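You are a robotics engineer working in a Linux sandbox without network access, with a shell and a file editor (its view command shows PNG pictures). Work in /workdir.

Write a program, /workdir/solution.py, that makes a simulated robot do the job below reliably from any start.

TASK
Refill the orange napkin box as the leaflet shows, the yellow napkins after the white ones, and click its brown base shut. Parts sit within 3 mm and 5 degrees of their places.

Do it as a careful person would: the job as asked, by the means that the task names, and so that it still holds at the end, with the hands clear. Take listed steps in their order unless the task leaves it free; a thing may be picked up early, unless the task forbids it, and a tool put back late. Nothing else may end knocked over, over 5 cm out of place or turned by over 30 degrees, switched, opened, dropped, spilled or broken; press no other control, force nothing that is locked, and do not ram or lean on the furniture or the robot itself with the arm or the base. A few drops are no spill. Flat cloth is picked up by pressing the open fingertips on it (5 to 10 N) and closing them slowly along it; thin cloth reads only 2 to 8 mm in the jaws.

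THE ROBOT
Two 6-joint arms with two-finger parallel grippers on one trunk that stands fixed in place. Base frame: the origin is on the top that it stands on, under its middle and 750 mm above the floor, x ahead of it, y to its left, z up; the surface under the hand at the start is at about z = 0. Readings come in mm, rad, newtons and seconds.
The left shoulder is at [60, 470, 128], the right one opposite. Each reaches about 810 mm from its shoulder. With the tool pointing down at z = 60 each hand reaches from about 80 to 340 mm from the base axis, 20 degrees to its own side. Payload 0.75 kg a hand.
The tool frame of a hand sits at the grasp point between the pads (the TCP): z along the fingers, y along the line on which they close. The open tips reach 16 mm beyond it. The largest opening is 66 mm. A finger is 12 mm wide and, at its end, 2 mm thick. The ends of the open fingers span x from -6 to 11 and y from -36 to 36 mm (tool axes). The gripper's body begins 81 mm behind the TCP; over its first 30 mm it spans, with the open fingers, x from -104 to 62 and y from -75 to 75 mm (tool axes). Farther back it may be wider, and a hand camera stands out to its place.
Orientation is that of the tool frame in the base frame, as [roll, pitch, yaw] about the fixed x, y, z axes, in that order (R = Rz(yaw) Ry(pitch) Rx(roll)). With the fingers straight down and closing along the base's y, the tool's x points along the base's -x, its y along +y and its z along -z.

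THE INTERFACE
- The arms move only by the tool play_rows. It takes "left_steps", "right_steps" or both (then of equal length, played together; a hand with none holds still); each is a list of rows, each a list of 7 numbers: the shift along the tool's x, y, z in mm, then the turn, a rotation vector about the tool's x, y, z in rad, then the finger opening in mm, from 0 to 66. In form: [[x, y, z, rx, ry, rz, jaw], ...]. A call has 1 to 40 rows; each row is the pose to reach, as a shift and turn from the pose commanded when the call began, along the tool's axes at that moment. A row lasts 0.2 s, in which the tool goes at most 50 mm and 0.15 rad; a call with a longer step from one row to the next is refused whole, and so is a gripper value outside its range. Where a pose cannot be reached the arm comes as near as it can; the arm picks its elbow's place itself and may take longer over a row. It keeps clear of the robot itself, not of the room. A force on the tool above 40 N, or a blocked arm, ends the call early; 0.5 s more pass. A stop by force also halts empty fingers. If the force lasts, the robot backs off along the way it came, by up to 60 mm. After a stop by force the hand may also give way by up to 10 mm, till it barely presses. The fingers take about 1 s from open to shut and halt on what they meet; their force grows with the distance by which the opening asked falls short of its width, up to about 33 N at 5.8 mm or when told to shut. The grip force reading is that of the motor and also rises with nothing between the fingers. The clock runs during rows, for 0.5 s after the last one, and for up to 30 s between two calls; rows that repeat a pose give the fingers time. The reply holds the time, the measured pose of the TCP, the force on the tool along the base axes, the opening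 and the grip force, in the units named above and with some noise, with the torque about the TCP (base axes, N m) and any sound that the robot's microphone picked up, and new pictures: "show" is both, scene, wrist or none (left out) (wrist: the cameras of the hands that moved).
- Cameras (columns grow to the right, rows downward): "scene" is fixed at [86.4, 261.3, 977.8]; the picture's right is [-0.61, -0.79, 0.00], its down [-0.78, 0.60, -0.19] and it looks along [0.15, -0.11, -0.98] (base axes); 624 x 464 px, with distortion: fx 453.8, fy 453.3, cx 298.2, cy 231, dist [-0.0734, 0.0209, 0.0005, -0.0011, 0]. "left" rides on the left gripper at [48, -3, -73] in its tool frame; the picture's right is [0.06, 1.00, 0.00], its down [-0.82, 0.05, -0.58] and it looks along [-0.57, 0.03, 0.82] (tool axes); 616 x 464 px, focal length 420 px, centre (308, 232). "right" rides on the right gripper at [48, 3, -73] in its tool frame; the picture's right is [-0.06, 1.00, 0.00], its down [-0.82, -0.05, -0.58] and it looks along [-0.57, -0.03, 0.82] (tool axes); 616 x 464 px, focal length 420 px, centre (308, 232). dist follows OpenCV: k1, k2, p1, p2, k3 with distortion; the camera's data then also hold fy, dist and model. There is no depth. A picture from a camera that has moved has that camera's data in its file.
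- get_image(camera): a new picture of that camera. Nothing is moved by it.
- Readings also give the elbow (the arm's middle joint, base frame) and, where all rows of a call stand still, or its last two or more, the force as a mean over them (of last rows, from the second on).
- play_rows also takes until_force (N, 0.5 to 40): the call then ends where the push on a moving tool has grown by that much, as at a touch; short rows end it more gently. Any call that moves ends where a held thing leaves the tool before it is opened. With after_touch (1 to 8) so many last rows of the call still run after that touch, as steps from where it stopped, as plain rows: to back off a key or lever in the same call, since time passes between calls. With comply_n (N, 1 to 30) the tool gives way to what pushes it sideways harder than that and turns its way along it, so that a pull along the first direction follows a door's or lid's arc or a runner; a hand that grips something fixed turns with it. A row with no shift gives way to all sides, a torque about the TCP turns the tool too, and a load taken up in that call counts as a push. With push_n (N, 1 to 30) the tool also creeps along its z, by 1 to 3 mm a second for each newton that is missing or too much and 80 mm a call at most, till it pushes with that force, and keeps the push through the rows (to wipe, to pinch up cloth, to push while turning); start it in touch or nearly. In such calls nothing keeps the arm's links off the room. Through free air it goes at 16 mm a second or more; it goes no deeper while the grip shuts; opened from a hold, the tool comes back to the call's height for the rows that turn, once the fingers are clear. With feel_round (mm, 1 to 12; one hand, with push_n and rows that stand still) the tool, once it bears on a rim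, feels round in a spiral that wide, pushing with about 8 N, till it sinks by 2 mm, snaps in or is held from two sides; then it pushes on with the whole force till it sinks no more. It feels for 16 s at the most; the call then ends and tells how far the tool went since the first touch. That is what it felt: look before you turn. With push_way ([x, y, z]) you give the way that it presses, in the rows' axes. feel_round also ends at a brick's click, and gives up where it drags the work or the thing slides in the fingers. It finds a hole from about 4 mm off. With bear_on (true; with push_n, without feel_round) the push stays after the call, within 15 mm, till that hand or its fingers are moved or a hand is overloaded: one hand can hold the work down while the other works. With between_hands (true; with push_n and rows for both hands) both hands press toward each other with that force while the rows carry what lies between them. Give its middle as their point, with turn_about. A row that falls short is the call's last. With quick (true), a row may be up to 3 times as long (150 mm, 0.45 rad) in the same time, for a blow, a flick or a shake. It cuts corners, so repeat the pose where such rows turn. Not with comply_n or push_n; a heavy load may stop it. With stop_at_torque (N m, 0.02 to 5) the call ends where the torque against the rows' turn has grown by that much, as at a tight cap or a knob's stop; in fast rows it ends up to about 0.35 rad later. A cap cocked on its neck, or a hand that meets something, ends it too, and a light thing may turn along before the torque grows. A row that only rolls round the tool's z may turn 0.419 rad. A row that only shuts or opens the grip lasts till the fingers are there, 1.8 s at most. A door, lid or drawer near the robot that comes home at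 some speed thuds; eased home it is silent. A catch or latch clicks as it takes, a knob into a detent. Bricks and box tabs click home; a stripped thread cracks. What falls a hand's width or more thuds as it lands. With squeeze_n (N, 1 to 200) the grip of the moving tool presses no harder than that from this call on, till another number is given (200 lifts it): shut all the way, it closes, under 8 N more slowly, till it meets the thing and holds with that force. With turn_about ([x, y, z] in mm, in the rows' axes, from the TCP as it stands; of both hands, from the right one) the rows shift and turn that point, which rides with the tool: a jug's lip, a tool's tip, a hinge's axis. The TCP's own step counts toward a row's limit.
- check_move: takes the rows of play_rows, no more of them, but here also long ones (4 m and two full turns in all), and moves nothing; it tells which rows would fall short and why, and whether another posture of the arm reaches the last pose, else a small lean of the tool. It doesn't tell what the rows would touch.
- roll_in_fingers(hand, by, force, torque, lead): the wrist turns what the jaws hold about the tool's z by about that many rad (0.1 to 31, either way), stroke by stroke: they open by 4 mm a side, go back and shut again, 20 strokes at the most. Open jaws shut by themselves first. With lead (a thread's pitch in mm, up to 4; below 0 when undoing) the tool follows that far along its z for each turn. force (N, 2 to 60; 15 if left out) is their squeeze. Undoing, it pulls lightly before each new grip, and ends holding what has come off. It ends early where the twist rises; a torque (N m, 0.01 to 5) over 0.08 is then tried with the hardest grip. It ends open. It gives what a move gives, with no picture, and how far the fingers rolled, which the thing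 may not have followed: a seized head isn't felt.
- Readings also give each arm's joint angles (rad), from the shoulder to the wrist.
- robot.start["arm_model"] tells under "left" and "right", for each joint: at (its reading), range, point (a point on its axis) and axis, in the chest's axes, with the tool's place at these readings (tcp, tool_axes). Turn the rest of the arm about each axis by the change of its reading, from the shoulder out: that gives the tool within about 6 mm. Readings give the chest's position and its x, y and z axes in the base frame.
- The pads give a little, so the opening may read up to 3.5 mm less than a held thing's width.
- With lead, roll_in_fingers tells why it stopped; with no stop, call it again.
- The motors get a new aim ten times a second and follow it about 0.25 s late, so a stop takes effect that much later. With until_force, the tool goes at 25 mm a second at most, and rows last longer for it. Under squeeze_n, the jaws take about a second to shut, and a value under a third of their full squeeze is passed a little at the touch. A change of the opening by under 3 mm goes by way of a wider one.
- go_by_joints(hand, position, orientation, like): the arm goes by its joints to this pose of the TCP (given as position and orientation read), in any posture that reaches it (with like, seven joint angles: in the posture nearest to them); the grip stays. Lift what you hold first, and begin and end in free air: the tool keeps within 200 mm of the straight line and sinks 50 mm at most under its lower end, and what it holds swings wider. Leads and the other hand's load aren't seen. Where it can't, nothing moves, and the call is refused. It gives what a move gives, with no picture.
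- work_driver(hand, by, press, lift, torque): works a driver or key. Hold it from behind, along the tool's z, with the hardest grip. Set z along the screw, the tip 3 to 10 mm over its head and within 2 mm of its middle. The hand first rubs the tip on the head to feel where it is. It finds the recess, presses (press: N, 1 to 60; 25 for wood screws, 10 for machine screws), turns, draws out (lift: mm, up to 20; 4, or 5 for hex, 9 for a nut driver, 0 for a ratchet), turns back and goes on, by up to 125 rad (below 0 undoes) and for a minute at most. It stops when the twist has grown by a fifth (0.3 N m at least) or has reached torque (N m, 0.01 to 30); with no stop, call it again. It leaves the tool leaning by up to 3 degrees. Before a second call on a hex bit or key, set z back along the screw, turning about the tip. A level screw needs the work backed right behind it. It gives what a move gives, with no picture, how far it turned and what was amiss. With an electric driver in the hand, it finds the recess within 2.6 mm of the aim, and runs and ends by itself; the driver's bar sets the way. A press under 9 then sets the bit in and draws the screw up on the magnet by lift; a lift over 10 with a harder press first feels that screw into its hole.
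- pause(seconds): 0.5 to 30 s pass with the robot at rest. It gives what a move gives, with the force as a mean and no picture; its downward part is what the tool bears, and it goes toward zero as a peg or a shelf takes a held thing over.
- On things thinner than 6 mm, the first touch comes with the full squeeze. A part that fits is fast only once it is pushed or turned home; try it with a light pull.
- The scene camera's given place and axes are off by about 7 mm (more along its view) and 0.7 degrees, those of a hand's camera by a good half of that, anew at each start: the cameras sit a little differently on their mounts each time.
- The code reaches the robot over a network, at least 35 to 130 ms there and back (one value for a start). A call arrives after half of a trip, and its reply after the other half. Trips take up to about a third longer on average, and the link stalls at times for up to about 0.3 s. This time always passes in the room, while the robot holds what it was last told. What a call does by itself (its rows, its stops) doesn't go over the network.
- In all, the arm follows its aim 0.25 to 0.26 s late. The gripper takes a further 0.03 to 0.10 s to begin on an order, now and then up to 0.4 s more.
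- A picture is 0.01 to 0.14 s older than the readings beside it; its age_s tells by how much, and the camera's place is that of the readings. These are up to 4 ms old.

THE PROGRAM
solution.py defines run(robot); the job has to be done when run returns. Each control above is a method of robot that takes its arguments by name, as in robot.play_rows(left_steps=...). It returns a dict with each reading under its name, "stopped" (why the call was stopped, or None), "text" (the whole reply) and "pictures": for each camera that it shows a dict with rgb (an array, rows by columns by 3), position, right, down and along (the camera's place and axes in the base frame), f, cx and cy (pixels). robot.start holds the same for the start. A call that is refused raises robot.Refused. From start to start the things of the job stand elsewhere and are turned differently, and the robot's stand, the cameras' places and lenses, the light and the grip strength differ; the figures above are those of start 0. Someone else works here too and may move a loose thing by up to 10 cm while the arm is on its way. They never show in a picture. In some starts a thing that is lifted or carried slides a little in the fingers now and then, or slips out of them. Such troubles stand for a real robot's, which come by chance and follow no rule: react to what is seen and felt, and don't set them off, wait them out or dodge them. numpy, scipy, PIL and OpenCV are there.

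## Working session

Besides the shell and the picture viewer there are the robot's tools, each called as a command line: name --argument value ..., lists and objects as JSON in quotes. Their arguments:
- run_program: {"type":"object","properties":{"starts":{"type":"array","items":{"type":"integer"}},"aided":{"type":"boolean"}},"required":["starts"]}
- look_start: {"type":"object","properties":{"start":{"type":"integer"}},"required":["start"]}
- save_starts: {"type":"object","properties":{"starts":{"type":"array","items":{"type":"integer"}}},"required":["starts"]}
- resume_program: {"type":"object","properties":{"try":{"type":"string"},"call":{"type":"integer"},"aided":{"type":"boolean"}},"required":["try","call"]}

Start 0 reads:
time_s: 0.0
left_position: [295.1, 414.1, 329.8]
left_orientation: [-3.14, -0.007, -3.142]
left_contact_force: [-0.4, 1.3, 1.0]
left_torque: [-0.01, -0.01, -0.03]
left_grip_width: 65.8
left_gripper_force: 0.0
left_joint angles: [0.23, -0.328, 0.0, 1.566, 0.003, 1.911, 0.23]
left_elbow: [23.0, 476.5, 433.9]
right_position: [290.0, -5.5, 226.7]
right_orientation: [-3.128, -0.009, -3.139]
right_contact_force: [0.8, 1.6, 1.0]
right_torque: [-0.05, -0.01, 0.03]
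right_grip_width: 66.0
right_gripper_force: 0.1
right_joint angles: [1.11, 0.73, 0.0, 0.45, 0.002, 1.979, 1.108]
right_elbow: [168.8, -251.7, 313.7]
chest position: [-0.0, -0.1, 128.1]
chest axes: [[1.0, -0.0002, 0.0], [0.0002, 1.0, 0.0], [0.0, 0.0, 1.0]]
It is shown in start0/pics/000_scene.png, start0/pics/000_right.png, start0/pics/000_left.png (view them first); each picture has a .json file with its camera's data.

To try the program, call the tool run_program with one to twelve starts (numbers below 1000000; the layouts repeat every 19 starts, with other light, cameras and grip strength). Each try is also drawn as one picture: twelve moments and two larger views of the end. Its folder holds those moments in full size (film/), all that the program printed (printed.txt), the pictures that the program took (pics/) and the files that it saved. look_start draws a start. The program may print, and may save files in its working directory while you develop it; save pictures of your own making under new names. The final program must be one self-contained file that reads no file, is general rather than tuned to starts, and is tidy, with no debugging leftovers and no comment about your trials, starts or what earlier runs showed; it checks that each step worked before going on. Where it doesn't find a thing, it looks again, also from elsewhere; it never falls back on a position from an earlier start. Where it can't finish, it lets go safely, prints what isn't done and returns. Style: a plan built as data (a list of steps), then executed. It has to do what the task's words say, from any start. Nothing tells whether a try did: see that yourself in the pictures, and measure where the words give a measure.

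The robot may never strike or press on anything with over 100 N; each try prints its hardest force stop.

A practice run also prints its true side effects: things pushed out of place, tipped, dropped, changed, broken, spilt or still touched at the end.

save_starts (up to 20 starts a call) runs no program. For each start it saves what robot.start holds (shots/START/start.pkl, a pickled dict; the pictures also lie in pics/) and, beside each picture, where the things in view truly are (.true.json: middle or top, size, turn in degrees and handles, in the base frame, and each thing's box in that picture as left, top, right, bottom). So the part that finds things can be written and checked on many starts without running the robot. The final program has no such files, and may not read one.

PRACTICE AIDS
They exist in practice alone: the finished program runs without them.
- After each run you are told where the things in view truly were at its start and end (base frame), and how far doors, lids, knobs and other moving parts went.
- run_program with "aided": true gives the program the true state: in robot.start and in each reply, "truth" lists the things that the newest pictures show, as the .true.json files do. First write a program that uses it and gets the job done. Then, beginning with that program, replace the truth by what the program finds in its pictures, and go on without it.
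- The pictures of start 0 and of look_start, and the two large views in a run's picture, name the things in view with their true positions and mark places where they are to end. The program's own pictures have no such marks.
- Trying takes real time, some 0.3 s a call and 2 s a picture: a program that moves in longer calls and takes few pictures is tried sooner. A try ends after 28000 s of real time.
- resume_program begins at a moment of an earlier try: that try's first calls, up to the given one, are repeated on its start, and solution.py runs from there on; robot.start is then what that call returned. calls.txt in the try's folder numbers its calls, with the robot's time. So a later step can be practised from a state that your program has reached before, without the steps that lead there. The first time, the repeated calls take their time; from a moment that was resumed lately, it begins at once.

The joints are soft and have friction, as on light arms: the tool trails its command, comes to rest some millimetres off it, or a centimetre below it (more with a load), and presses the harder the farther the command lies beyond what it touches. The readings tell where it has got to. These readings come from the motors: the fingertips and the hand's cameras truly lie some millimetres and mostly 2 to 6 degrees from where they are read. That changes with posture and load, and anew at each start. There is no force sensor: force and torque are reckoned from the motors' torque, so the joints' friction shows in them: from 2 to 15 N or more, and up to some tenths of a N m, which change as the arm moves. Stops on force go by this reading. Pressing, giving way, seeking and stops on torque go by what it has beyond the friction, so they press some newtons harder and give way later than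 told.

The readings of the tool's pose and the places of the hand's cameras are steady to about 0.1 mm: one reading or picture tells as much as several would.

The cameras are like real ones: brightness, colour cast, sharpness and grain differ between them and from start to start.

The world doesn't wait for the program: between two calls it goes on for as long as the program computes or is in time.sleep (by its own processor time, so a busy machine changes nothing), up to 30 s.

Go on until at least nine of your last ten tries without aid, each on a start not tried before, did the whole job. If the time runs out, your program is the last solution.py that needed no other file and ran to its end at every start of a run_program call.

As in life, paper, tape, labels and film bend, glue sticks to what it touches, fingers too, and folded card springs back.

```bash
cd /workdir; ls -laR . | head -50; cat start0/pics/*.json; nproc; free -g
```

```text
.:
total 16
drwxr-xr-x  4 agent agent 4096 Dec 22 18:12 .
drwxr-xr-x 22 root  root  4096 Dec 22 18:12 ..
drwxr-xr-x  2 agent agent 4096 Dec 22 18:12 pics
drwxr-xr-x  3 agent agent 4096 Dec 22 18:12 start0

./pics:
total 8
drwxr-xr-x 2 agent agent 4096 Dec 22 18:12 .
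drwxr-xr-x 4 agent agent 4096 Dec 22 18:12 ..

./start0:
total 12
drwxr-xr-x 3 agent agent 4096 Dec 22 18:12 .
drwxr-xr-x 4 agent agent 4096 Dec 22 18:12 ..
drwxr-xr-x 2 agent agent 4096 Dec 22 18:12 pics

./start0/pics:
total 1144
drwxr-xr-x 2 agent agent   4096 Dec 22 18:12 .
drwxr-xr-x 3 agent agent   4096 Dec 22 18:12 ..
-rw-r--r-- 1 agent agent    192 Jan  1  1970 000_left.json
-rw-r--r-- 1 agent agent 361898 Jan  1  1970 000_left.png
-rw-r--r-- 1 agent agent    196 Jan  1  1970 000_right.json
-rw-r--r-- 1 agent agent 352230 Jan  1  1970 000_right.png
-rw-r--r-- 1 agent agent    272 Jan  1  1970 000_scene.json
-rw-r--r-- 1 agent agent 432743 Jan  1  1970 000_scene.png
{"position": [247.2, 412.1, 402.3], "right": [-0.0606, 0.9981, -0.0003], "down": [0.8208, 0.05, 0.569], "along": [0.5681, 0.0343, -0.8223], "f": 420.1, "cx": 308.0, "cy": 232.0, "age_s": 0.09}{"position": [241.6, -2.2, 299.5], "right": [0.0568, 0.9983, -0.0149], "down": [0.8221, -0.0382, 0.5682], "along": [0.5666, -0.0446, -0.8228], "f": 420.1, "cx": 308.0, "cy": 232.0, "age_s": 0.102}{"position": [86.4, 261.3, 977.8], "right": [-0.6087, -0.7934, 0.0], "down": [-0.7795, 0.5981, -0.1862], "along": [0.1477, -0.1133, -0.9825], "f": 453.8, "cx": 298.2, "cy": 231.0, "fy": 453.3, "dist": [-0.0734, 0.0209, 0.0005, -0.0011, 0], "model": "radial", "age_s": 0.1}2
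               total        used        free      shared  buff/cache   available
Mem:               3           0           3           0           0           3
Swap:              0           0           0
```

View /workdir/start0/pics/000_scene.png

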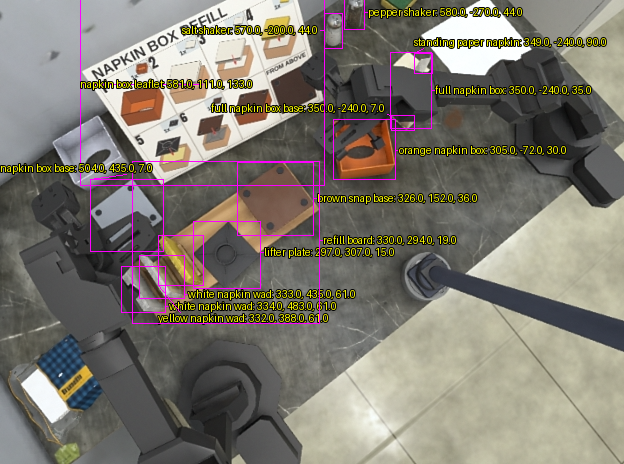

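View /workdir/start0/pics/000_right.png

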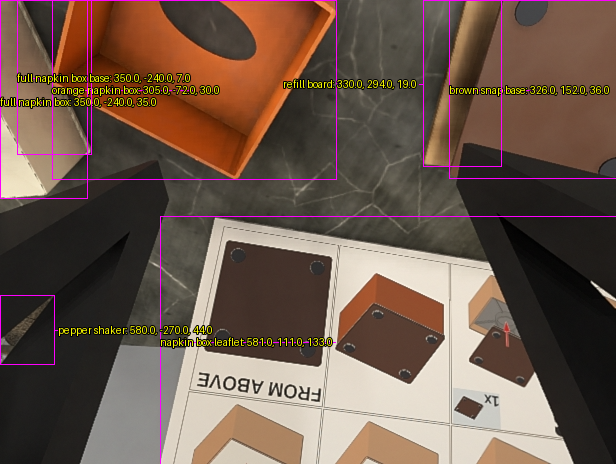

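View /workdir/start0/pics/000_left.png

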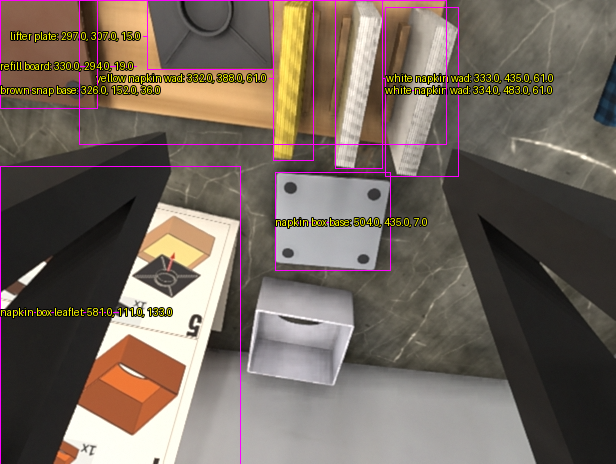

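save_starts --starts '[0,1,2,3,4,5,6,7,8,9,10,11,12,13,14,15,16,17,18]'

```text
shots/0: start.pkl, pics/000_scene.true.json, pics/000_right.true.json, pics/000_left.true.json
shots/1: start.pkl, pics/000_scene.true.json, pics/000_right.true.json, pics/000_left.true.json
shots/2: start.pkl, pics/000_scene.true.json, pics/000_right.true.json, pics/000_left.true.json
shots/3: start.pkl, pics/000_scene.true.json, pics/000_right.true.json, pics/000_left.true.json
shots/4: start.pkl, pics/000_scene.true.json, pics/000_right.true.json, pics/000_left.true.json
shots/5: start.pkl, pics/000_scene.true.json, pics/000_right.true.json, pics/000_left.true.json
shots/6: start.pkl, pics/000_scene.true.json, pics/000_right.true.json, pics/000_left.true.json
shots/7: start.pkl, pics/000_scene.true.json, pics/000_right.true.json, pics/000_left.true.json
shots/8: start.pkl, pics/000_scene.true.json, pics/000_right.true.json, pics/000_left.true.json
shots/9: start.pkl, pics/000_scene.true.json, pics/000_right.true.json, pics/000_left.true.json
shots/10: start.pkl, pics/000_scene.true.json, pics/000_right.true.json, pics/000_left.true.json
shots/11: start.pkl, pics/000_scene.true.json, pics/000_right.true.json, pics/000_left.true.json
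shots/12: start.pkl, pics/000_scene.true.json, pics/000_right.true.json, pics/000_left.true.json
shots/13: start.pkl, pics/000_scene.true.json, pics/000_right.true.json, pics/000_left.true.json
shots/14: start.pkl, pics/000_scene.true.json, pics/000_right.true.json, pics/000_left.true.json
shots/15: start.pkl, pics/000_scene.true.json, pics/000_right.true.json, pics/000_left.true.json
shots/16: start.pkl, pics/000_scene.true.json, pics/000_right.true.json, pics/000_left.true.json
shots/17: start.pkl, pics/000_scene.true.json, pics/000_right.true.json, pics/000_left.true.json
shots/18: start.pkl, pics/000_scene.true.json, pics/000_right.true.json, pics/000_left.true.json
```

look_start --start 1

```text
time_s: 0.0
left_position: [352.4, 485.3, 301.3]
left_orientation: [-3.141, -0.007, 3.141]
left_contact_force: [-0.4, -0.4, 0.7]
left_torque: [-0.02, 0.0, 0.01]
left_grip_width: 66.0
left_gripper_force: 0.0
left_joint angles: [-0.052, -0.19, 0.0, 1.534, 0.0, 1.805, -0.052]
left_elbow: [62.7, 470.7, 431.7]
right_position: [396.5, -469.8, 296.8]
right_orientation: [-3.14, -0.01, 3.14]
right_contact_force: [0.3, -0.9, 0.4]
right_torque: [-0.03, -0.02, 0.01]
right_grip_width: 65.9
right_gripper_force: 0.1
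right_joint angles: [0.002, -0.044, 0.0, 1.393, -0.002, 1.805, 0.002]
right_elbow: [104.4, -467.5, 429.3]
chest position: [0.0, 0.0, 128.0]
chest axes: [[1.0, 0.0, 0.0], [0.0, 1.0, 0.0], [0.0, 0.0, 1.0]]
pictures: runs/002_start1/pics/000_scene.png, runs/002_start1/pics/000_right.png, runs/002_start1/pics/000_left.png
```

```bash
cd /workdir; ls -R shots/0 runs; cat shots/0/pics/000_scene.true.json; python3 -c "
import pickle
s=pickle.load(open('shots/0/start.pkl','rb'))
for k,v in s.items():
    if k=='pictures':
        for c,p in v.items(): print(c,{a:(b if a!='rgb' else b.shape) for a,b in p.items()})
    else: print(k,v)
"; python3 -V; pip list 2>/dev/null
```

```text
runs:
002_start1

runs/002_start1:
pics

runs/002_start1/pics:
000_left.json
000_left.png
000_right.json
000_right.png
000_scene.json
000_scene.png

shots/0:
pics
start.pkl

shots/0/pics:
000_left.json
000_left.png
000_left.true.json
000_right.json
000_right.png
000_right.true.json
000_scene.json
000_scene.png
000_scene.true.json
{"time_s": 0.0, "things": [{"name": "orange napkin box", "centre": [305.0, -72.0, 30.0], "size": [116.0, 116.0, 60.0], "yaw": -120.0, "tilt": 0, "foot_top_z": [0.0, 60.0], "box": [333, 119, 395, 179]}, {"name": "white napkin wad", "centre": [334.0, 483.0, 61.0], "size": [105.0, 105.0, 14.0], "yaw": -90.0, "tilt": 90, "foot_top_z": [8.0, 113.0], "box": [121, 266, 165, 312]}, {"name": "white napkin wad", "centre": [333.0, 435.0, 61.0], "size": [105.0, 105.0, 14.0], "yaw": -90.0, "tilt": 90, "foot_top_z": [8.0, 113.0], "box": [139, 255, 184, 298]}, {"name": "yellow napkin wad", "centre": [332.0, 388.0, 61.0], "size": [105.0, 105.0, 14.0], "yaw": -90.0, "tilt": 90, "foot_top_z": [8.0, 113.0], "box": [158, 235, 203, 285]}, {"name": "lifter plate", "centre": [297.0, 307.0, 15.0],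 "size": [104.0, 104.0, 15.0], "yaw": -174.0, "tilt": 0, "foot_top_z": [8.0, 23.0], "box": [193, 221, 260, 288]}, {"name": "brown snap base", "centre": [326.0, 152.0, 36.0], "size": [119.0, 119.0, 14.0], "yaw": -91.0, "tilt": 0, "foot_top_z": [30.0, 43.0], "box": [237, 162, 313, 235]}, {"name": "standing paper napkin", "centre": [349.0, -240.0, 90.0], "corners": [[355.0, -282.0, 138.0], [342.0, -198.0, 138.0], [342.0, -198.0, 138.0], [355.0, -282.0, 138.0]], "top_z": 141.0, "own_corners": [[348.0, -208.0, 40.0], [353.0, -272.0, 40.0], [355.0, -282.0, 138.0], [342.0, -198.0, 138.0]], "lies_open": 0.08, "box": [414, 53, 432, 73]}, {"name": "full napkin box", "centre": [350.0, -240.0, 35.0], "size": [116.0, 116.0, 60.0], "yaw": -82.0, "tilt": 180, "foot_top_z": [5.0, 65.0], "box": [390, 52, 431, 128]}, {"name": "full napkin box base", "centre": [350.0, -240.0, 7.0], "size": [119.0, 119.0, 14.0], "yaw": -82.0, "tilt": 180, "foot_top_z": [0.0, 14.0], "box": [391, 115, 414, 130]}, {"name": "napkin box leaflet", "centre": [581.0, 111.0, 133.0], "size": [420.0, 193.0, 265.0], "yaw": -98.0, "tilt": 0, "foot_top_z": [0.0, 265.0], "box": [80, -17, 324, 185]}, {"name": "refill board", "centre": [330.0, 294.0, 19.0], "size": [420.0, 140.0, 38.0], "yaw": -91.0, "tilt": 0, "foot_top_z": [0.0, 38.0], "box": [132, 161, 319, 323]}, {"name": "napkin box base", "centre": [504.0, 435.0, 7.0], "size": [119.0, 119.0, 14.0], "yaw": -88.0, "tilt": 0, "foot_top_z": [0.0, 14.0], "box": [90, 179, 163, 251]}, {"name": "salt shaker", "centre": [570.0, -200.0, 44.0], "size": [42.0, 42.0, 88.0], "yaw": -90.0, "tilt": 0, "foot_top_z": [0.0, 88.0], "box": [324, 13, 342, 48]}, {"name": "pepper shaker", "centre": [580.0, -270.0, 44.0], "size": [42.0, 42.0, 88.0], "yaw": -90.0, "tilt": 0, "foot_top_z": [0.0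, 88.0], "box": [344, -5, 364, 29]}]}stopped None
text time_s: 0.0
left_position: [295.1, 414.1, 329.8]
left_orientation: [-3.14, -0.007, -3.142]
left_contact_force: [-0.4, 1.3, 1.0]
left_torque: [-0.01, -0.01, -0.03]
left_grip_width: 65.8
left_gripper_force: 0.0
left_joint angles: [0.23, -0.328, 0.0, 1.566, 0.003, 1.911, 0.23]
left_elbow: [23.0, 476.5, 433.9]
right_position: [290.0, -5.5, 226.7]
right_orientation: [-3.128, -0.009, -3.139]
right_contact_force: [0.8, 1.6, 1.0]
right_torque: [-0.05, -0.01, 0.03]
right_grip_width: 66.0
right_gripper_force: 0.1
right_joint angles: [1.11, 0.73, 0.0, 0.45, 0.002, 1.979, 1.108]
right_elbow: [168.8, -251.7, 313.7]
chest position: [-0.0, -0.1, 128.1]
chest axes: [[1.0, -0.0002, 0.0], [0.0002, 1.0, 0.0], [0.0, 0.0, 1.0]]
time_s 0.0
left_position [295.1, 414.1, 329.8]
left_orientation [-3.14, -0.007, -3.142]
left_contact_force [-0.4, 1.3, 1.0]
left_torque [-0.01, -0.01, -0.03]
left_grip_width 65.8
left_gripper_force 0.0
left_joint angles [0.23, -0.328, 0.0, 1.566, 0.003, 1.911, 0.23]
left_elbow [23.0, 476.5, 433.9]
right_position [290.0, -5.5, 226.7]
right_orientation [-3.128, -0.009, -3.139]
right_contact_force [0.8, 1.6, 1.0]
right_torque [-0.05, -0.01, 0.03]
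right_grip_width 66.0
right_gripper_force 0.1
right_joint angles [1.11, 0.73, 0.0, 0.45, 0.002, 1.979, 1.108]
right_elbow [168.8, -251.7, 313.7]
chest position [-0.0, -0.1, 128.1]
chest axes [[1.0, -0.0002, 0.0], [0.0002, 1.0, 0.0], [0.0, 0.0, 1.0]]
scene {'position': array([ 86.4, 261.3, 977.8]), 'right': array([-0.6087, -0.7934,  0.    ]), 'down': array([-0.7795,  0.5981, -0.1862]), 'along': array([ 0.1477, -0.1133, -0.9825]), 'f': 453.8, 'cx': 298.2, 'cy': 231.0, 'fy': 453.3, 'dist': array([-0.0734,  0.0209,  0.0005, -0.0011,  0.    ]), 'model': 'radial', 'age_s': 0.1, 'rgb': (464, 624, 3)}
right {'position': array([241.6,  -2.2, 299.5]), 'right': array([ 0.0568,  0.9983, -0.0149]), 'down': array([ 0.8221, -0.0382,  0.5682]), 'along': array([ 0.5666, -0.0446, -0.8228]), 'f': 420.1, 'cx': 308.0, 'cy': 232.0, 'age_s': 0.102, 'rgb': (464, 616, 3)}
left {'position': array([247.2, 412.1, 402.3]), 'right': array([-6.060e-02,  9.981e-01, -3.000e-04]), 'down': array([0.8208, 0.05  , 0.569 ]), 'along': array([ 0.5681,  0.0343, -0.8223]), 'f': 420.1, 'cx': 308.0, 'cy': 232.0, 'age_s': 0.09, 'rgb': (464, 616, 3)}
arm_model {'left': {'at': [0.23126, -0.32865, 0.0, 1.56539, 0.00262, 1.91148, 0.23108], 'range': [[-3.05433, 3.05433], [-1.81514, 1.22173], [0.0, 0.0], [0.03491, 3.10669], [-3.05433, 3.05433], [-1.8326, 2.19911], [-3.05433, 3.05433]], 'point': [[60.0, 470.0, -48.0], [60.0, 470.0, 0.0], [60.0, 470.0, 0.0], [20.6, 479.3, 303.2], [204.5, 436.0, 368.8], [296.5, 414.3, 401.6], [295.8, 414.2, 296.8]], 'axis': [[0.0, 0.0, -1.0], [0.2292, 0.9734, 0.0], [0.0, 0.0, 0.0], [0.2292, 0.9734, 0.0], [-0.9196, 0.2165, -0.3278], [0.23, 0.9732, -0.0026], [0.007, 0.001, 1.0]], 'slides': [False, False, False, False, False, False, False], 'tcp': [295.2, 414.1, 201.8], 'tool_axes': [[-1.0, 0.0003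, 0.0063], [0.0003, 1.0, -0.001], [-0.0063, -0.001, -1.0]]}, 'right': {'at': [1.1109, 0.72955, 0.0, 0.45047, 0.00175, 1.97851, 1.10863], 'range': [[-3.05433, 3.05433], [-1.81514, 1.22173], [0.0, 0.0], [0.03491, 3.10669], [-3.05433, 3.05433], [-1.8326, 2.19911], [-3.05433, 3.05433]], 'point': [[60.0, -470.0, -48.0], [60.0, -470.0, 0.0], [60.0, -470.0, 0.0], [168.5, -251.0, 184.0], [250.5, -85.3, 260.2], [291.6, -2.5, 298.3], [290.6, -4.0, 193.5]], 'axis': [[0.0, 0.0, 1.0], [-0.8961, 0.4439, 0.0], [0.0, 0.0, 0.0], [-0.8961, 0.4439, 0.0], [0.4104, 0.8285, 0.3809], [-0.8964, 0.4432, 0.0017], [-0.009, -0.0144, -0.9999]], 'slides': [False, False, False, False, False, False, False], 'tcp': [289.9, -5.4, 98.6], 'tool_axes': [[-1.0, -0.002, 0.0082], [-0.0022, 0.9999, -0.0144], [-0.0082, -0.0144, -0.9999]]}}
Python 3.13.15
```

View /workdir/runs/002_start1/pics/000_scene.png

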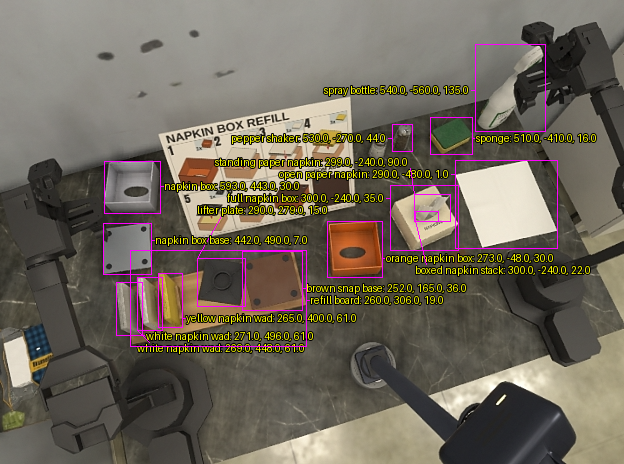

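```bash
cd /workdir; mkdir -p dev v; cat > dev/tab.py <<'E'
import json,pickle,glob,numpy as np
for s in range(19):
    st=pickle.load(open(f'shots/{s}/start.pkl','rb'))
    T={}
    for c in ['scene','left','right']:
        for t in json.load(open(f'shots/{s}/pics/000_{c}.true.json'))['things']:
            T[(t['name'],tuple(t.get('centre',[0])))]=t
    print('==',s,'L',st['left_position'],'R',st['right_position'],'cam',st['pictures']['scene']['position'],st['chest position'])
    for k,t in sorted(T.items()):
        print('   ',t['name'],t.get('centre'),t.get('size'),t.get('yaw'),t.get('tilt'))
E
python3 dev/tab.py > v/tab.txt; grep -E "==|orange|wad|lifter|brown|board" v/tab.txt
python3 - <<'E'
from PIL import Image
import pickle
for k in range(0,19,6):
    im=Image.new('RGB',(624*3,464*2))
    for i in range(6):
        if k+i<19:
            st=pickle.load(open(f'shots/{k+i}/start.pkl','rb'))
            im.paste(Image.fromarray(st['pictures']['scene']['rgb']),(624*(i%3),464*(i//3)))
    im.save(f'v/sheet{k}.png')
E
```

```text
== 0 L [295.1, 414.1, 329.8] R [290.0, -5.5, 226.7] cam [ 86.4 261.3 977.8] [-0.0, -0.1, 128.1]
    brown snap base [326.0, 152.0, 36.0] [119.0, 119.0, 14.0] -91.0 0
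    lifter plate [297.0, 307.0, 15.0] [104.0, 104.0, 15.0] -174.0 0
    orange napkin box [305.0, -72.0, 30.0] [116.0, 116.0, 60.0] -120.0 0
    refill board [330.0, 294.0, 19.0] [420.0, 140.0, 38.0] -91.0 0
    white napkin wad [333.0, 435.0, 61.0] [105.0, 105.0, 14.0] -90.0 90
    white napkin wad [334.0, 483.0, 61.0] [105.0, 105.0, 14.0] -90.0 90
    yellow napkin wad [332.0, 388.0, 61.0] [105.0, 105.0, 14.0] -90.0 90
== 1 L [352.4, 485.3, 301.3] R [396.5, -469.8, 296.8] cam [ -35.4  171.3 1122.7] [0.0, 0.0, 128.0]
    brown snap base [252.0, 165.0, 36.0] [119.0, 119.0, 14.0] -93.0 0
    lifter plate [290.0, 279.0, 15.0] [104.0, 104.0, 15.0] 156.0 0
    orange napkin box [273.0, -48.0, 30.0] [116.0, 116.0, 60.0] -103.0 0
    refill board [260.0, 306.0, 19.0] [420.0, 140.0, 38.0] -93.0 0
    white napkin wad [269.0, 448.0, 61.0] [105.0, 105.0, 14.0] -94.0 90
    white napkin wad [271.0, 496.0, 61.0] [105.0, 105.0, 14.0] -94.0 90
    yellow napkin wad [265.0, 400.0, 61.0] [105.0, 105.0, 14.0] -94.0 90
== 2 L [323.6, 395.5, 286.6] R [396.8, -470.8, 283.2] cam [-142.4  -73.3 1100.4] [0.0, 0.0, 128.1]
    brown snap base [260.0, 123.0, 36.0] [119.0, 119.0, 14.0] -90.0 0
    lifter plate [240.0, 270.0, 15.0] [104.0, 104.0, 15.0] -68.0 0
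    orange napkin box [208.0, -71.0, 30.0] [116.0, 116.0, 60.0] -144.0 0
    refill board [260.0, 265.0, 19.0] [420.0, 140.0, 38.0] -90.0 0
    white napkin wad [260.0, 407.0, 61.0] [105.0, 105.0, 14.0] -89.0 90
    white napkin wad [261.0, 454.0, 61.0] [105.0, 105.0, 14.0] -89.0 90
    yellow napkin wad [260.0, 359.0, 61.0] [105.0, 105.0, 14.0] -89.0 90
== 3 L [288.1, 207.4, 288.2] R [289.1, -27.6, 260.6] cam [ 54.2 -71.9 952.9] [0.1, -0.2, 128.0]
    brown snap base [310.0, 73.0, 36.0] [119.0, 119.0, 14.0] -90.0 0
    lifter plate [305.0, 192.0, 15.0] [104.0, 104.0, 15.0] -179.0 0
    orange napkin box [221.0, -128.0, 30.0] [116.0, 116.0, 60.0] -151.0 0
    refill board [310.0, 215.0, 19.0] [420.0, 140.0, 38.0] -90.0 0
    white napkin wad [310.0, 357.0, 61.0] [105.0, 105.0, 14.0] -90.0 90
    white napkin wad [310.0, 405.0, 61.0] [105.0, 105.0, 14.0] -90.0 90
    yellow napkin wad [310.0, 309.0, 61.0] [105.0, 105.0, 14.0] -90.0 90
== 4 L [314.9, 330.4, 306.8] R [396.9, -470.0, 302.8] cam [-149.  -103.8 1074.3] [0.0, -0.0, 128.0]
    brown snap base [261.0, 107.0, 36.0] [119.0, 119.0, 14.0] -88.0 0
    lifter plate [305.0, 248.0, 15.0] [104.0, 104.0, 15.0] -47.0 0
    orange napkin box [264.0, -95.0, 30.0] [116.0, 116.0, 60.0] -75.0 0
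    refill board [255.0, 249.0, 19.0] [420.0, 140.0, 38.0] -88.0 0
    white napkin wad [249.0, 439.0, 61.0] [105.0, 105.0, 14.0] -91.0 90
    white napkin wad [250.0, 391.0, 61.0] [105.0, 105.0, 14.0] -90.0 90
    yellow napkin wad [252.0, 343.0, 61.0] [105.0, 105.0, 14.0] -90.0 90
== 5 L [306.3, 469.8, 339.0] R [396.0, -469.8, 204.3] cam [ -64.4   40.3 1118.6] [0.0, 0.0, 127.9]
    brown snap base [268.0, 159.0, 36.0] [119.0, 119.0, 14.0] -87.0 0
    lifter plate [288.0, 303.0, 15.0] [104.0, 104.0, 15.0] -53.0 0
    orange napkin box [261.0, -56.0, 30.0] [116.0, 116.0, 60.0] -142.0 0
    white napkin wad [252.0, 491.0, 61.0] [105.0, 105.0, 14.0] -88.0 90
    white napkin wad [253.0, 443.0, 61.0] [105.0, 105.0, 14.0] -88.0 90
    yellow napkin wad [256.0, 395.0, 61.0] [105.0, 105.0, 14.0] -88.0 90
== 6 L [285.5, 306.6, 341.6] R [395.9, -469.6, 204.5] cam [ -77.8  -22.7 1071.5] [-0.1, -0.0, 128.0]
    brown snap base [301.0, 102.0, 36.0] [119.0, 119.0, 14.0] -96.0 0
    lifter plate [344.0, 216.0, 15.0] [104.0, 104.0, 15.0] 10.0 0
    orange napkin box [270.0, -95.0, 30.0] [116.0, 116.0, 60.0] 35.0 0
    white napkin wad [329.0, 384.0, 61.0] [105.0, 105.0, 14.0] -97.0 90
    white napkin wad [334.0, 432.0, 61.0] [105.0, 105.0, 14.0] -97.0 90
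    yellow napkin wad [324.0, 336.0, 61.0] [105.0, 105.0, 14.0] -97.0 90
== 7 L [292.4, 299.8, 330.3] R [395.6, -470.2, 204.6] cam [ -57.4  -82.6 1090.8] [0.1, 0.1, 128.0]
    brown snap base [276.0, 106.0, 36.0] [119.0, 119.0, 14.0] -88.0 0
    lifter plate [293.0, 250.0, 15.0] [104.0, 104.0, 15.0] -123.0 0
    orange napkin box [260.0, -104.0, 30.0] [116.0, 116.0, 60.0] 80.0 0
    white napkin wad [262.0, 437.0, 61.0] [105.0, 105.0, 14.0] -88.0 90
    white napkin wad [264.0, 389.0, 61.0] [105.0, 105.0, 14.0] -89.0 90
    yellow napkin wad [266.0, 341.0, 61.0] [105.0, 105.0, 14.0] -89.0 90
== 8 L [270.9, 228.9, 309.5] R [395.9, -469.9, 204.8] cam [-173.9  -65.9 1055.1] [-0.1, -0.1, 128.1]
    brown snap base [270.0, 81.0, 36.0] [119.0, 119.0, 14.0] -85.0 0
    lifter plate [259.0, 196.0, 15.0] [104.0, 104.0, 15.0] 74.0 0
    orange napkin box [227.0, -100.0, 30.0] [116.0, 116.0, 60.0] 85.0 0
    refill board [258.0, 223.0, 19.0] [420.0, 140.0, 38.0] -85.0 0
    white napkin wad [241.0, 412.0, 61.0] [105.0, 105.0, 14.0] -85.0 90
    white napkin wad [246.0, 364.0, 61.0] [105.0, 105.0, 14.0] -85.0 90
    yellow napkin wad [250.0, 317.0, 61.0] [105.0, 105.0, 14.0] -85.0 90
== 9 L [363.2, 434.0, 257.5] R [395.9, -470.3, 205.2] cam [ -51.3  212.4 1094.9] [0.0, -0.0, 128.0]
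    brown snap base [285.0, 144.0, 36.0] [119.0, 119.0, 14.0] -99.0 0
    lifter plate [234.0, 272.0, 15.0] [104.0, 104.0, 15.0] 178.0 8
    orange napkin box [211.0, -47.0, 30.0] [116.0, 116.0, 60.0] 10.0 0
    refill board [308.0, 284.0, 19.0] [420.0, 140.0, 38.0] -99.0 0
    white napkin wad [331.0, 424.0, 61.0] [105.0, 105.0, 14.0] -96.0 90
    white napkin wad [338.0, 472.0, 61.0] [105.0, 105.0, 14.0] -96.0 90
    yellow napkin wad [323.0, 377.0, 61.0] [105.0, 105.0, 14.0] -96.0 90
== 10 L [382.3, 431.4, 262.5] R [396.5, -469.3, 258.2] cam [-259.  -235.9 1385.6] [0.0, -0.0, 128.0]
    brown snap base [267.0, 97.0, 36.0] [119.0, 119.0, 14.0] -87.0 0
    lifter plate [217.0, 239.0, 15.0] [104.0, 104.0, 15.0] 102.0 0
    orange napkin box [236.0, -81.0, 30.0] [116.0, 116.0, 60.0] 66.0 0
    white napkin wad [249.0, 429.0, 61.0] [105.0, 105.0, 14.0] -85.0 90
    white napkin wad [252.0, 381.0, 61.0] [105.0, 105.0, 14.0] -85.0 90
    yellow napkin wad [255.0, 333.0, 61.0] [105.0, 105.0, 14.0] -85.0 90
== 11 L [283.8, 351.5, 286.9] R [396.7, -469.6, 281.9] cam [-124.6 -217.5 1090.5] [-0.1, 0.1, 128.0]
    brown snap base [275.0, 104.0, 36.0] [119.0, 119.0, 14.0] -86.0 0
    lifter plate [193.0, 239.0, 15.0] [104.0, 104.0, 15.0] 128.0 6
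    orange napkin box [175.0, -116.0, 30.0] [116.0, 116.0, 60.0] -84.0 0
    refill board [264.0, 246.0, 19.0] [420.0, 140.0, 38.0] -86.0 0
    white napkin wad [249.0, 435.0, 61.0] [105.0, 105.0, 14.0] -83.0 90
    white napkin wad [253.0, 387.0, 61.0] [105.0, 105.0, 14.0] -83.0 90
    yellow napkin wad [257.0, 339.0, 61.0] [105.0, 105.0, 14.0] -83.0 90
== 12 L [287.7, 304.4, 329.3] R [289.5, -23.4, 228.1] cam [-32.7  82.9 963.8] [0.1, -0.1, 127.9]
    brown snap base [259.0, 85.0, 36.0] [119.0, 119.0, 14.0] -95.0 0
    lifter plate [213.0, 227.0, 15.0] [104.0, 104.0, 15.0] 144.0 0
    orange napkin box [229.0, -112.0, 30.0] [116.0, 116.0, 60.0] 59.0 0
    refill board [272.0, 226.0, 19.0] [420.0, 140.0, 38.0] -95.0 0
    white napkin wad [285.0, 368.0, 61.0] [105.0, 105.0, 14.0] -93.0 90
    white napkin wad [289.0, 416.0, 61.0] [105.0, 105.0, 14.0] -93.0 90
    yellow napkin wad [280.0, 320.0, 61.0] [105.0, 105.0, 14.0] -93.0 90
== 13 L [278.3, 312.8, 313.0] R [395.8, -469.9, 204.9] cam [-420.1 -506.   713.3] [-0.0, -0.1, 127.9]
    brown snap base [270.0, 84.0, 36.0] [119.0, 119.0, 14.0] -85.0 0
    lifter plate [202.0, 192.0, 15.0] [104.0, 104.0, 15.0] -66.0 0
    orange napkin box [259.0, -107.0, 30.0] [116.0, 116.0, 60.0] -35.0 0
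    refill board [259.0, 225.0, 19.0] [420.0, 140.0, 38.0] -85.0 0
    white napkin wad [244.0, 415.0, 61.0] [105.0, 105.0, 14.0] -83.0 90
    white napkin wad [248.0, 367.0, 61.0] [105.0, 105.0, 14.0] -83.0 90
    yellow napkin wad [252.0, 319.0, 61.0] [105.0, 105.0, 14.0] -83.0 90
== 14 L [388.8, 316.6, 229.7] R [290.4, -1.1, 229.6] cam [-159.1   28.8 1274.2] [0.1, -0.0, 128.1]
    brown snap base [321.0, 123.0, 36.0] [119.0, 119.0, 14.0] -89.0 0
    lifter plate [341.0, 245.0, 15.0] [104.0, 104.0, 15.0] 143.0 0
    orange napkin box [339.0, -72.0, 30.0] [116.0, 116.0, 60.0] 67.0 0
    refill board [320.0, 265.0, 19.0] [420.0, 140.0, 38.0] -89.0 0
    white napkin wad [317.0, 455.0, 61.0] [105.0, 105.0, 14.0] -90.0 90
    white napkin wad [318.0, 407.0, 61.0] [105.0, 105.0, 14.0] -90.0 90
    yellow napkin wad [318.0, 359.0, 61.0] [105.0, 105.0, 14.0] -90.0 90
== 15 L [329.6, 378.0, 260.4] R [395.8, -469.4, 204.7] cam [  -0.   -50.9 1117.1] [0.1, 0.1, 128.0]
    brown snap base [313.0, 150.0, 36.0] [119.0, 119.0, 14.0] -92.0 0
    lifter plate [337.0, 293.0, 15.0] [104.0, 104.0, 15.0] -66.0 0
    orange napkin box [254.0, -29.0, 30.0] [116.0, 116.0, 60.0] -100.0 0
    refill board [318.0, 291.0, 19.0] [420.0, 140.0, 38.0] -92.0 0
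    white napkin wad [323.0, 433.0, 61.0] [105.0, 105.0, 14.0] -93.0 90
    white napkin wad [325.0, 481.0, 61.0] [105.0, 105.0, 14.0] -93.0 90
    yellow napkin wad [321.0, 385.0, 61.0] [105.0, 105.0, 14.0] -93.0 90
== 16 L [286.1, 305.9, 351.6] R [395.7, -470.1, 204.6] cam [-184.5 -419.1  916.6] [-0.2, 0.1, 128.1]
    brown snap base [303.0, 153.0, 36.0] [119.0, 119.0, 14.0] -94.0 0
    lifter plate [275.0, 283.0, 15.0] [104.0, 104.0, 15.0] -80.0 0
    orange napkin box [334.0, -40.0, 30.0] [116.0, 116.0, 60.0] -82.0 0
    refill board [312.0, 295.0, 19.0] [420.0, 140.0, 38.0] -94.0 0
    white napkin wad [322.0, 436.0, 61.0] [105.0, 105.0, 14.0] -92.0 90
    white napkin wad [325.0, 484.0, 61.0] [105.0, 105.0, 14.0] -92.0 90
    yellow napkin wad [319.0, 389.0, 61.0] [105.0, 105.0, 14.0] -92.0 90
== 17 L [336.8, 248.8, 229.3] R [348.1, -64.3, 227.2] cam [ 17.7 -11.7 961.4] [0.0, 0.0, 128.0]
    brown snap base [270.0, 78.0, 36.0] [119.0, 119.0, 14.0] -93.0 0
    lifter plate [278.0, 199.0, 15.0] [104.0, 104.0, 15.0] -108.0 0
    orange napkin box [224.0, -131.0, 30.0] [116.0, 116.0, 60.0] 79.0 0
    refill board [277.0, 220.0, 19.0] [420.0, 140.0, 38.0] -93.0 0
    white napkin wad [283.0, 362.0, 61.0] [105.0, 105.0, 14.0] -93.0 90
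    white napkin wad [285.0, 410.0, 61.0] [105.0, 105.0, 14.0] -93.0 90
    yellow napkin wad [281.0, 314.0, 61.0] [105.0, 105.0, 14.0] -93.0 90
== 18 L [279.2, 311.7, 353.8] R [289.9, -5.8, 226.7] cam [ 51.7 145.7 967.6] [0.1, 0.1, 128.1]
    brown snap base [310.0, 144.0, 36.0] [119.0, 119.0, 14.0] -93.0 0
    lifter plate [340.0, 259.0, 15.0] [104.0, 104.0, 15.0] 68.0 0
    orange napkin box [268.0, -55.0, 30.0] [116.0, 116.0, 60.0] -38.0 0
    refill board [317.0, 286.0, 19.0] [420.0, 140.0, 38.0] -93.0 0
    white napkin wad [324.0, 428.0, 61.0] [105.0, 105.0, 14.0] -94.0 90
    white napkin wad [327.0, 476.0, 61.0] [105.0, 105.0, 14.0] -94.0 90
    yellow napkin wad [322.0, 380.0, 61.0] [105.0, 105.0, 14.0] -94.0 90
```

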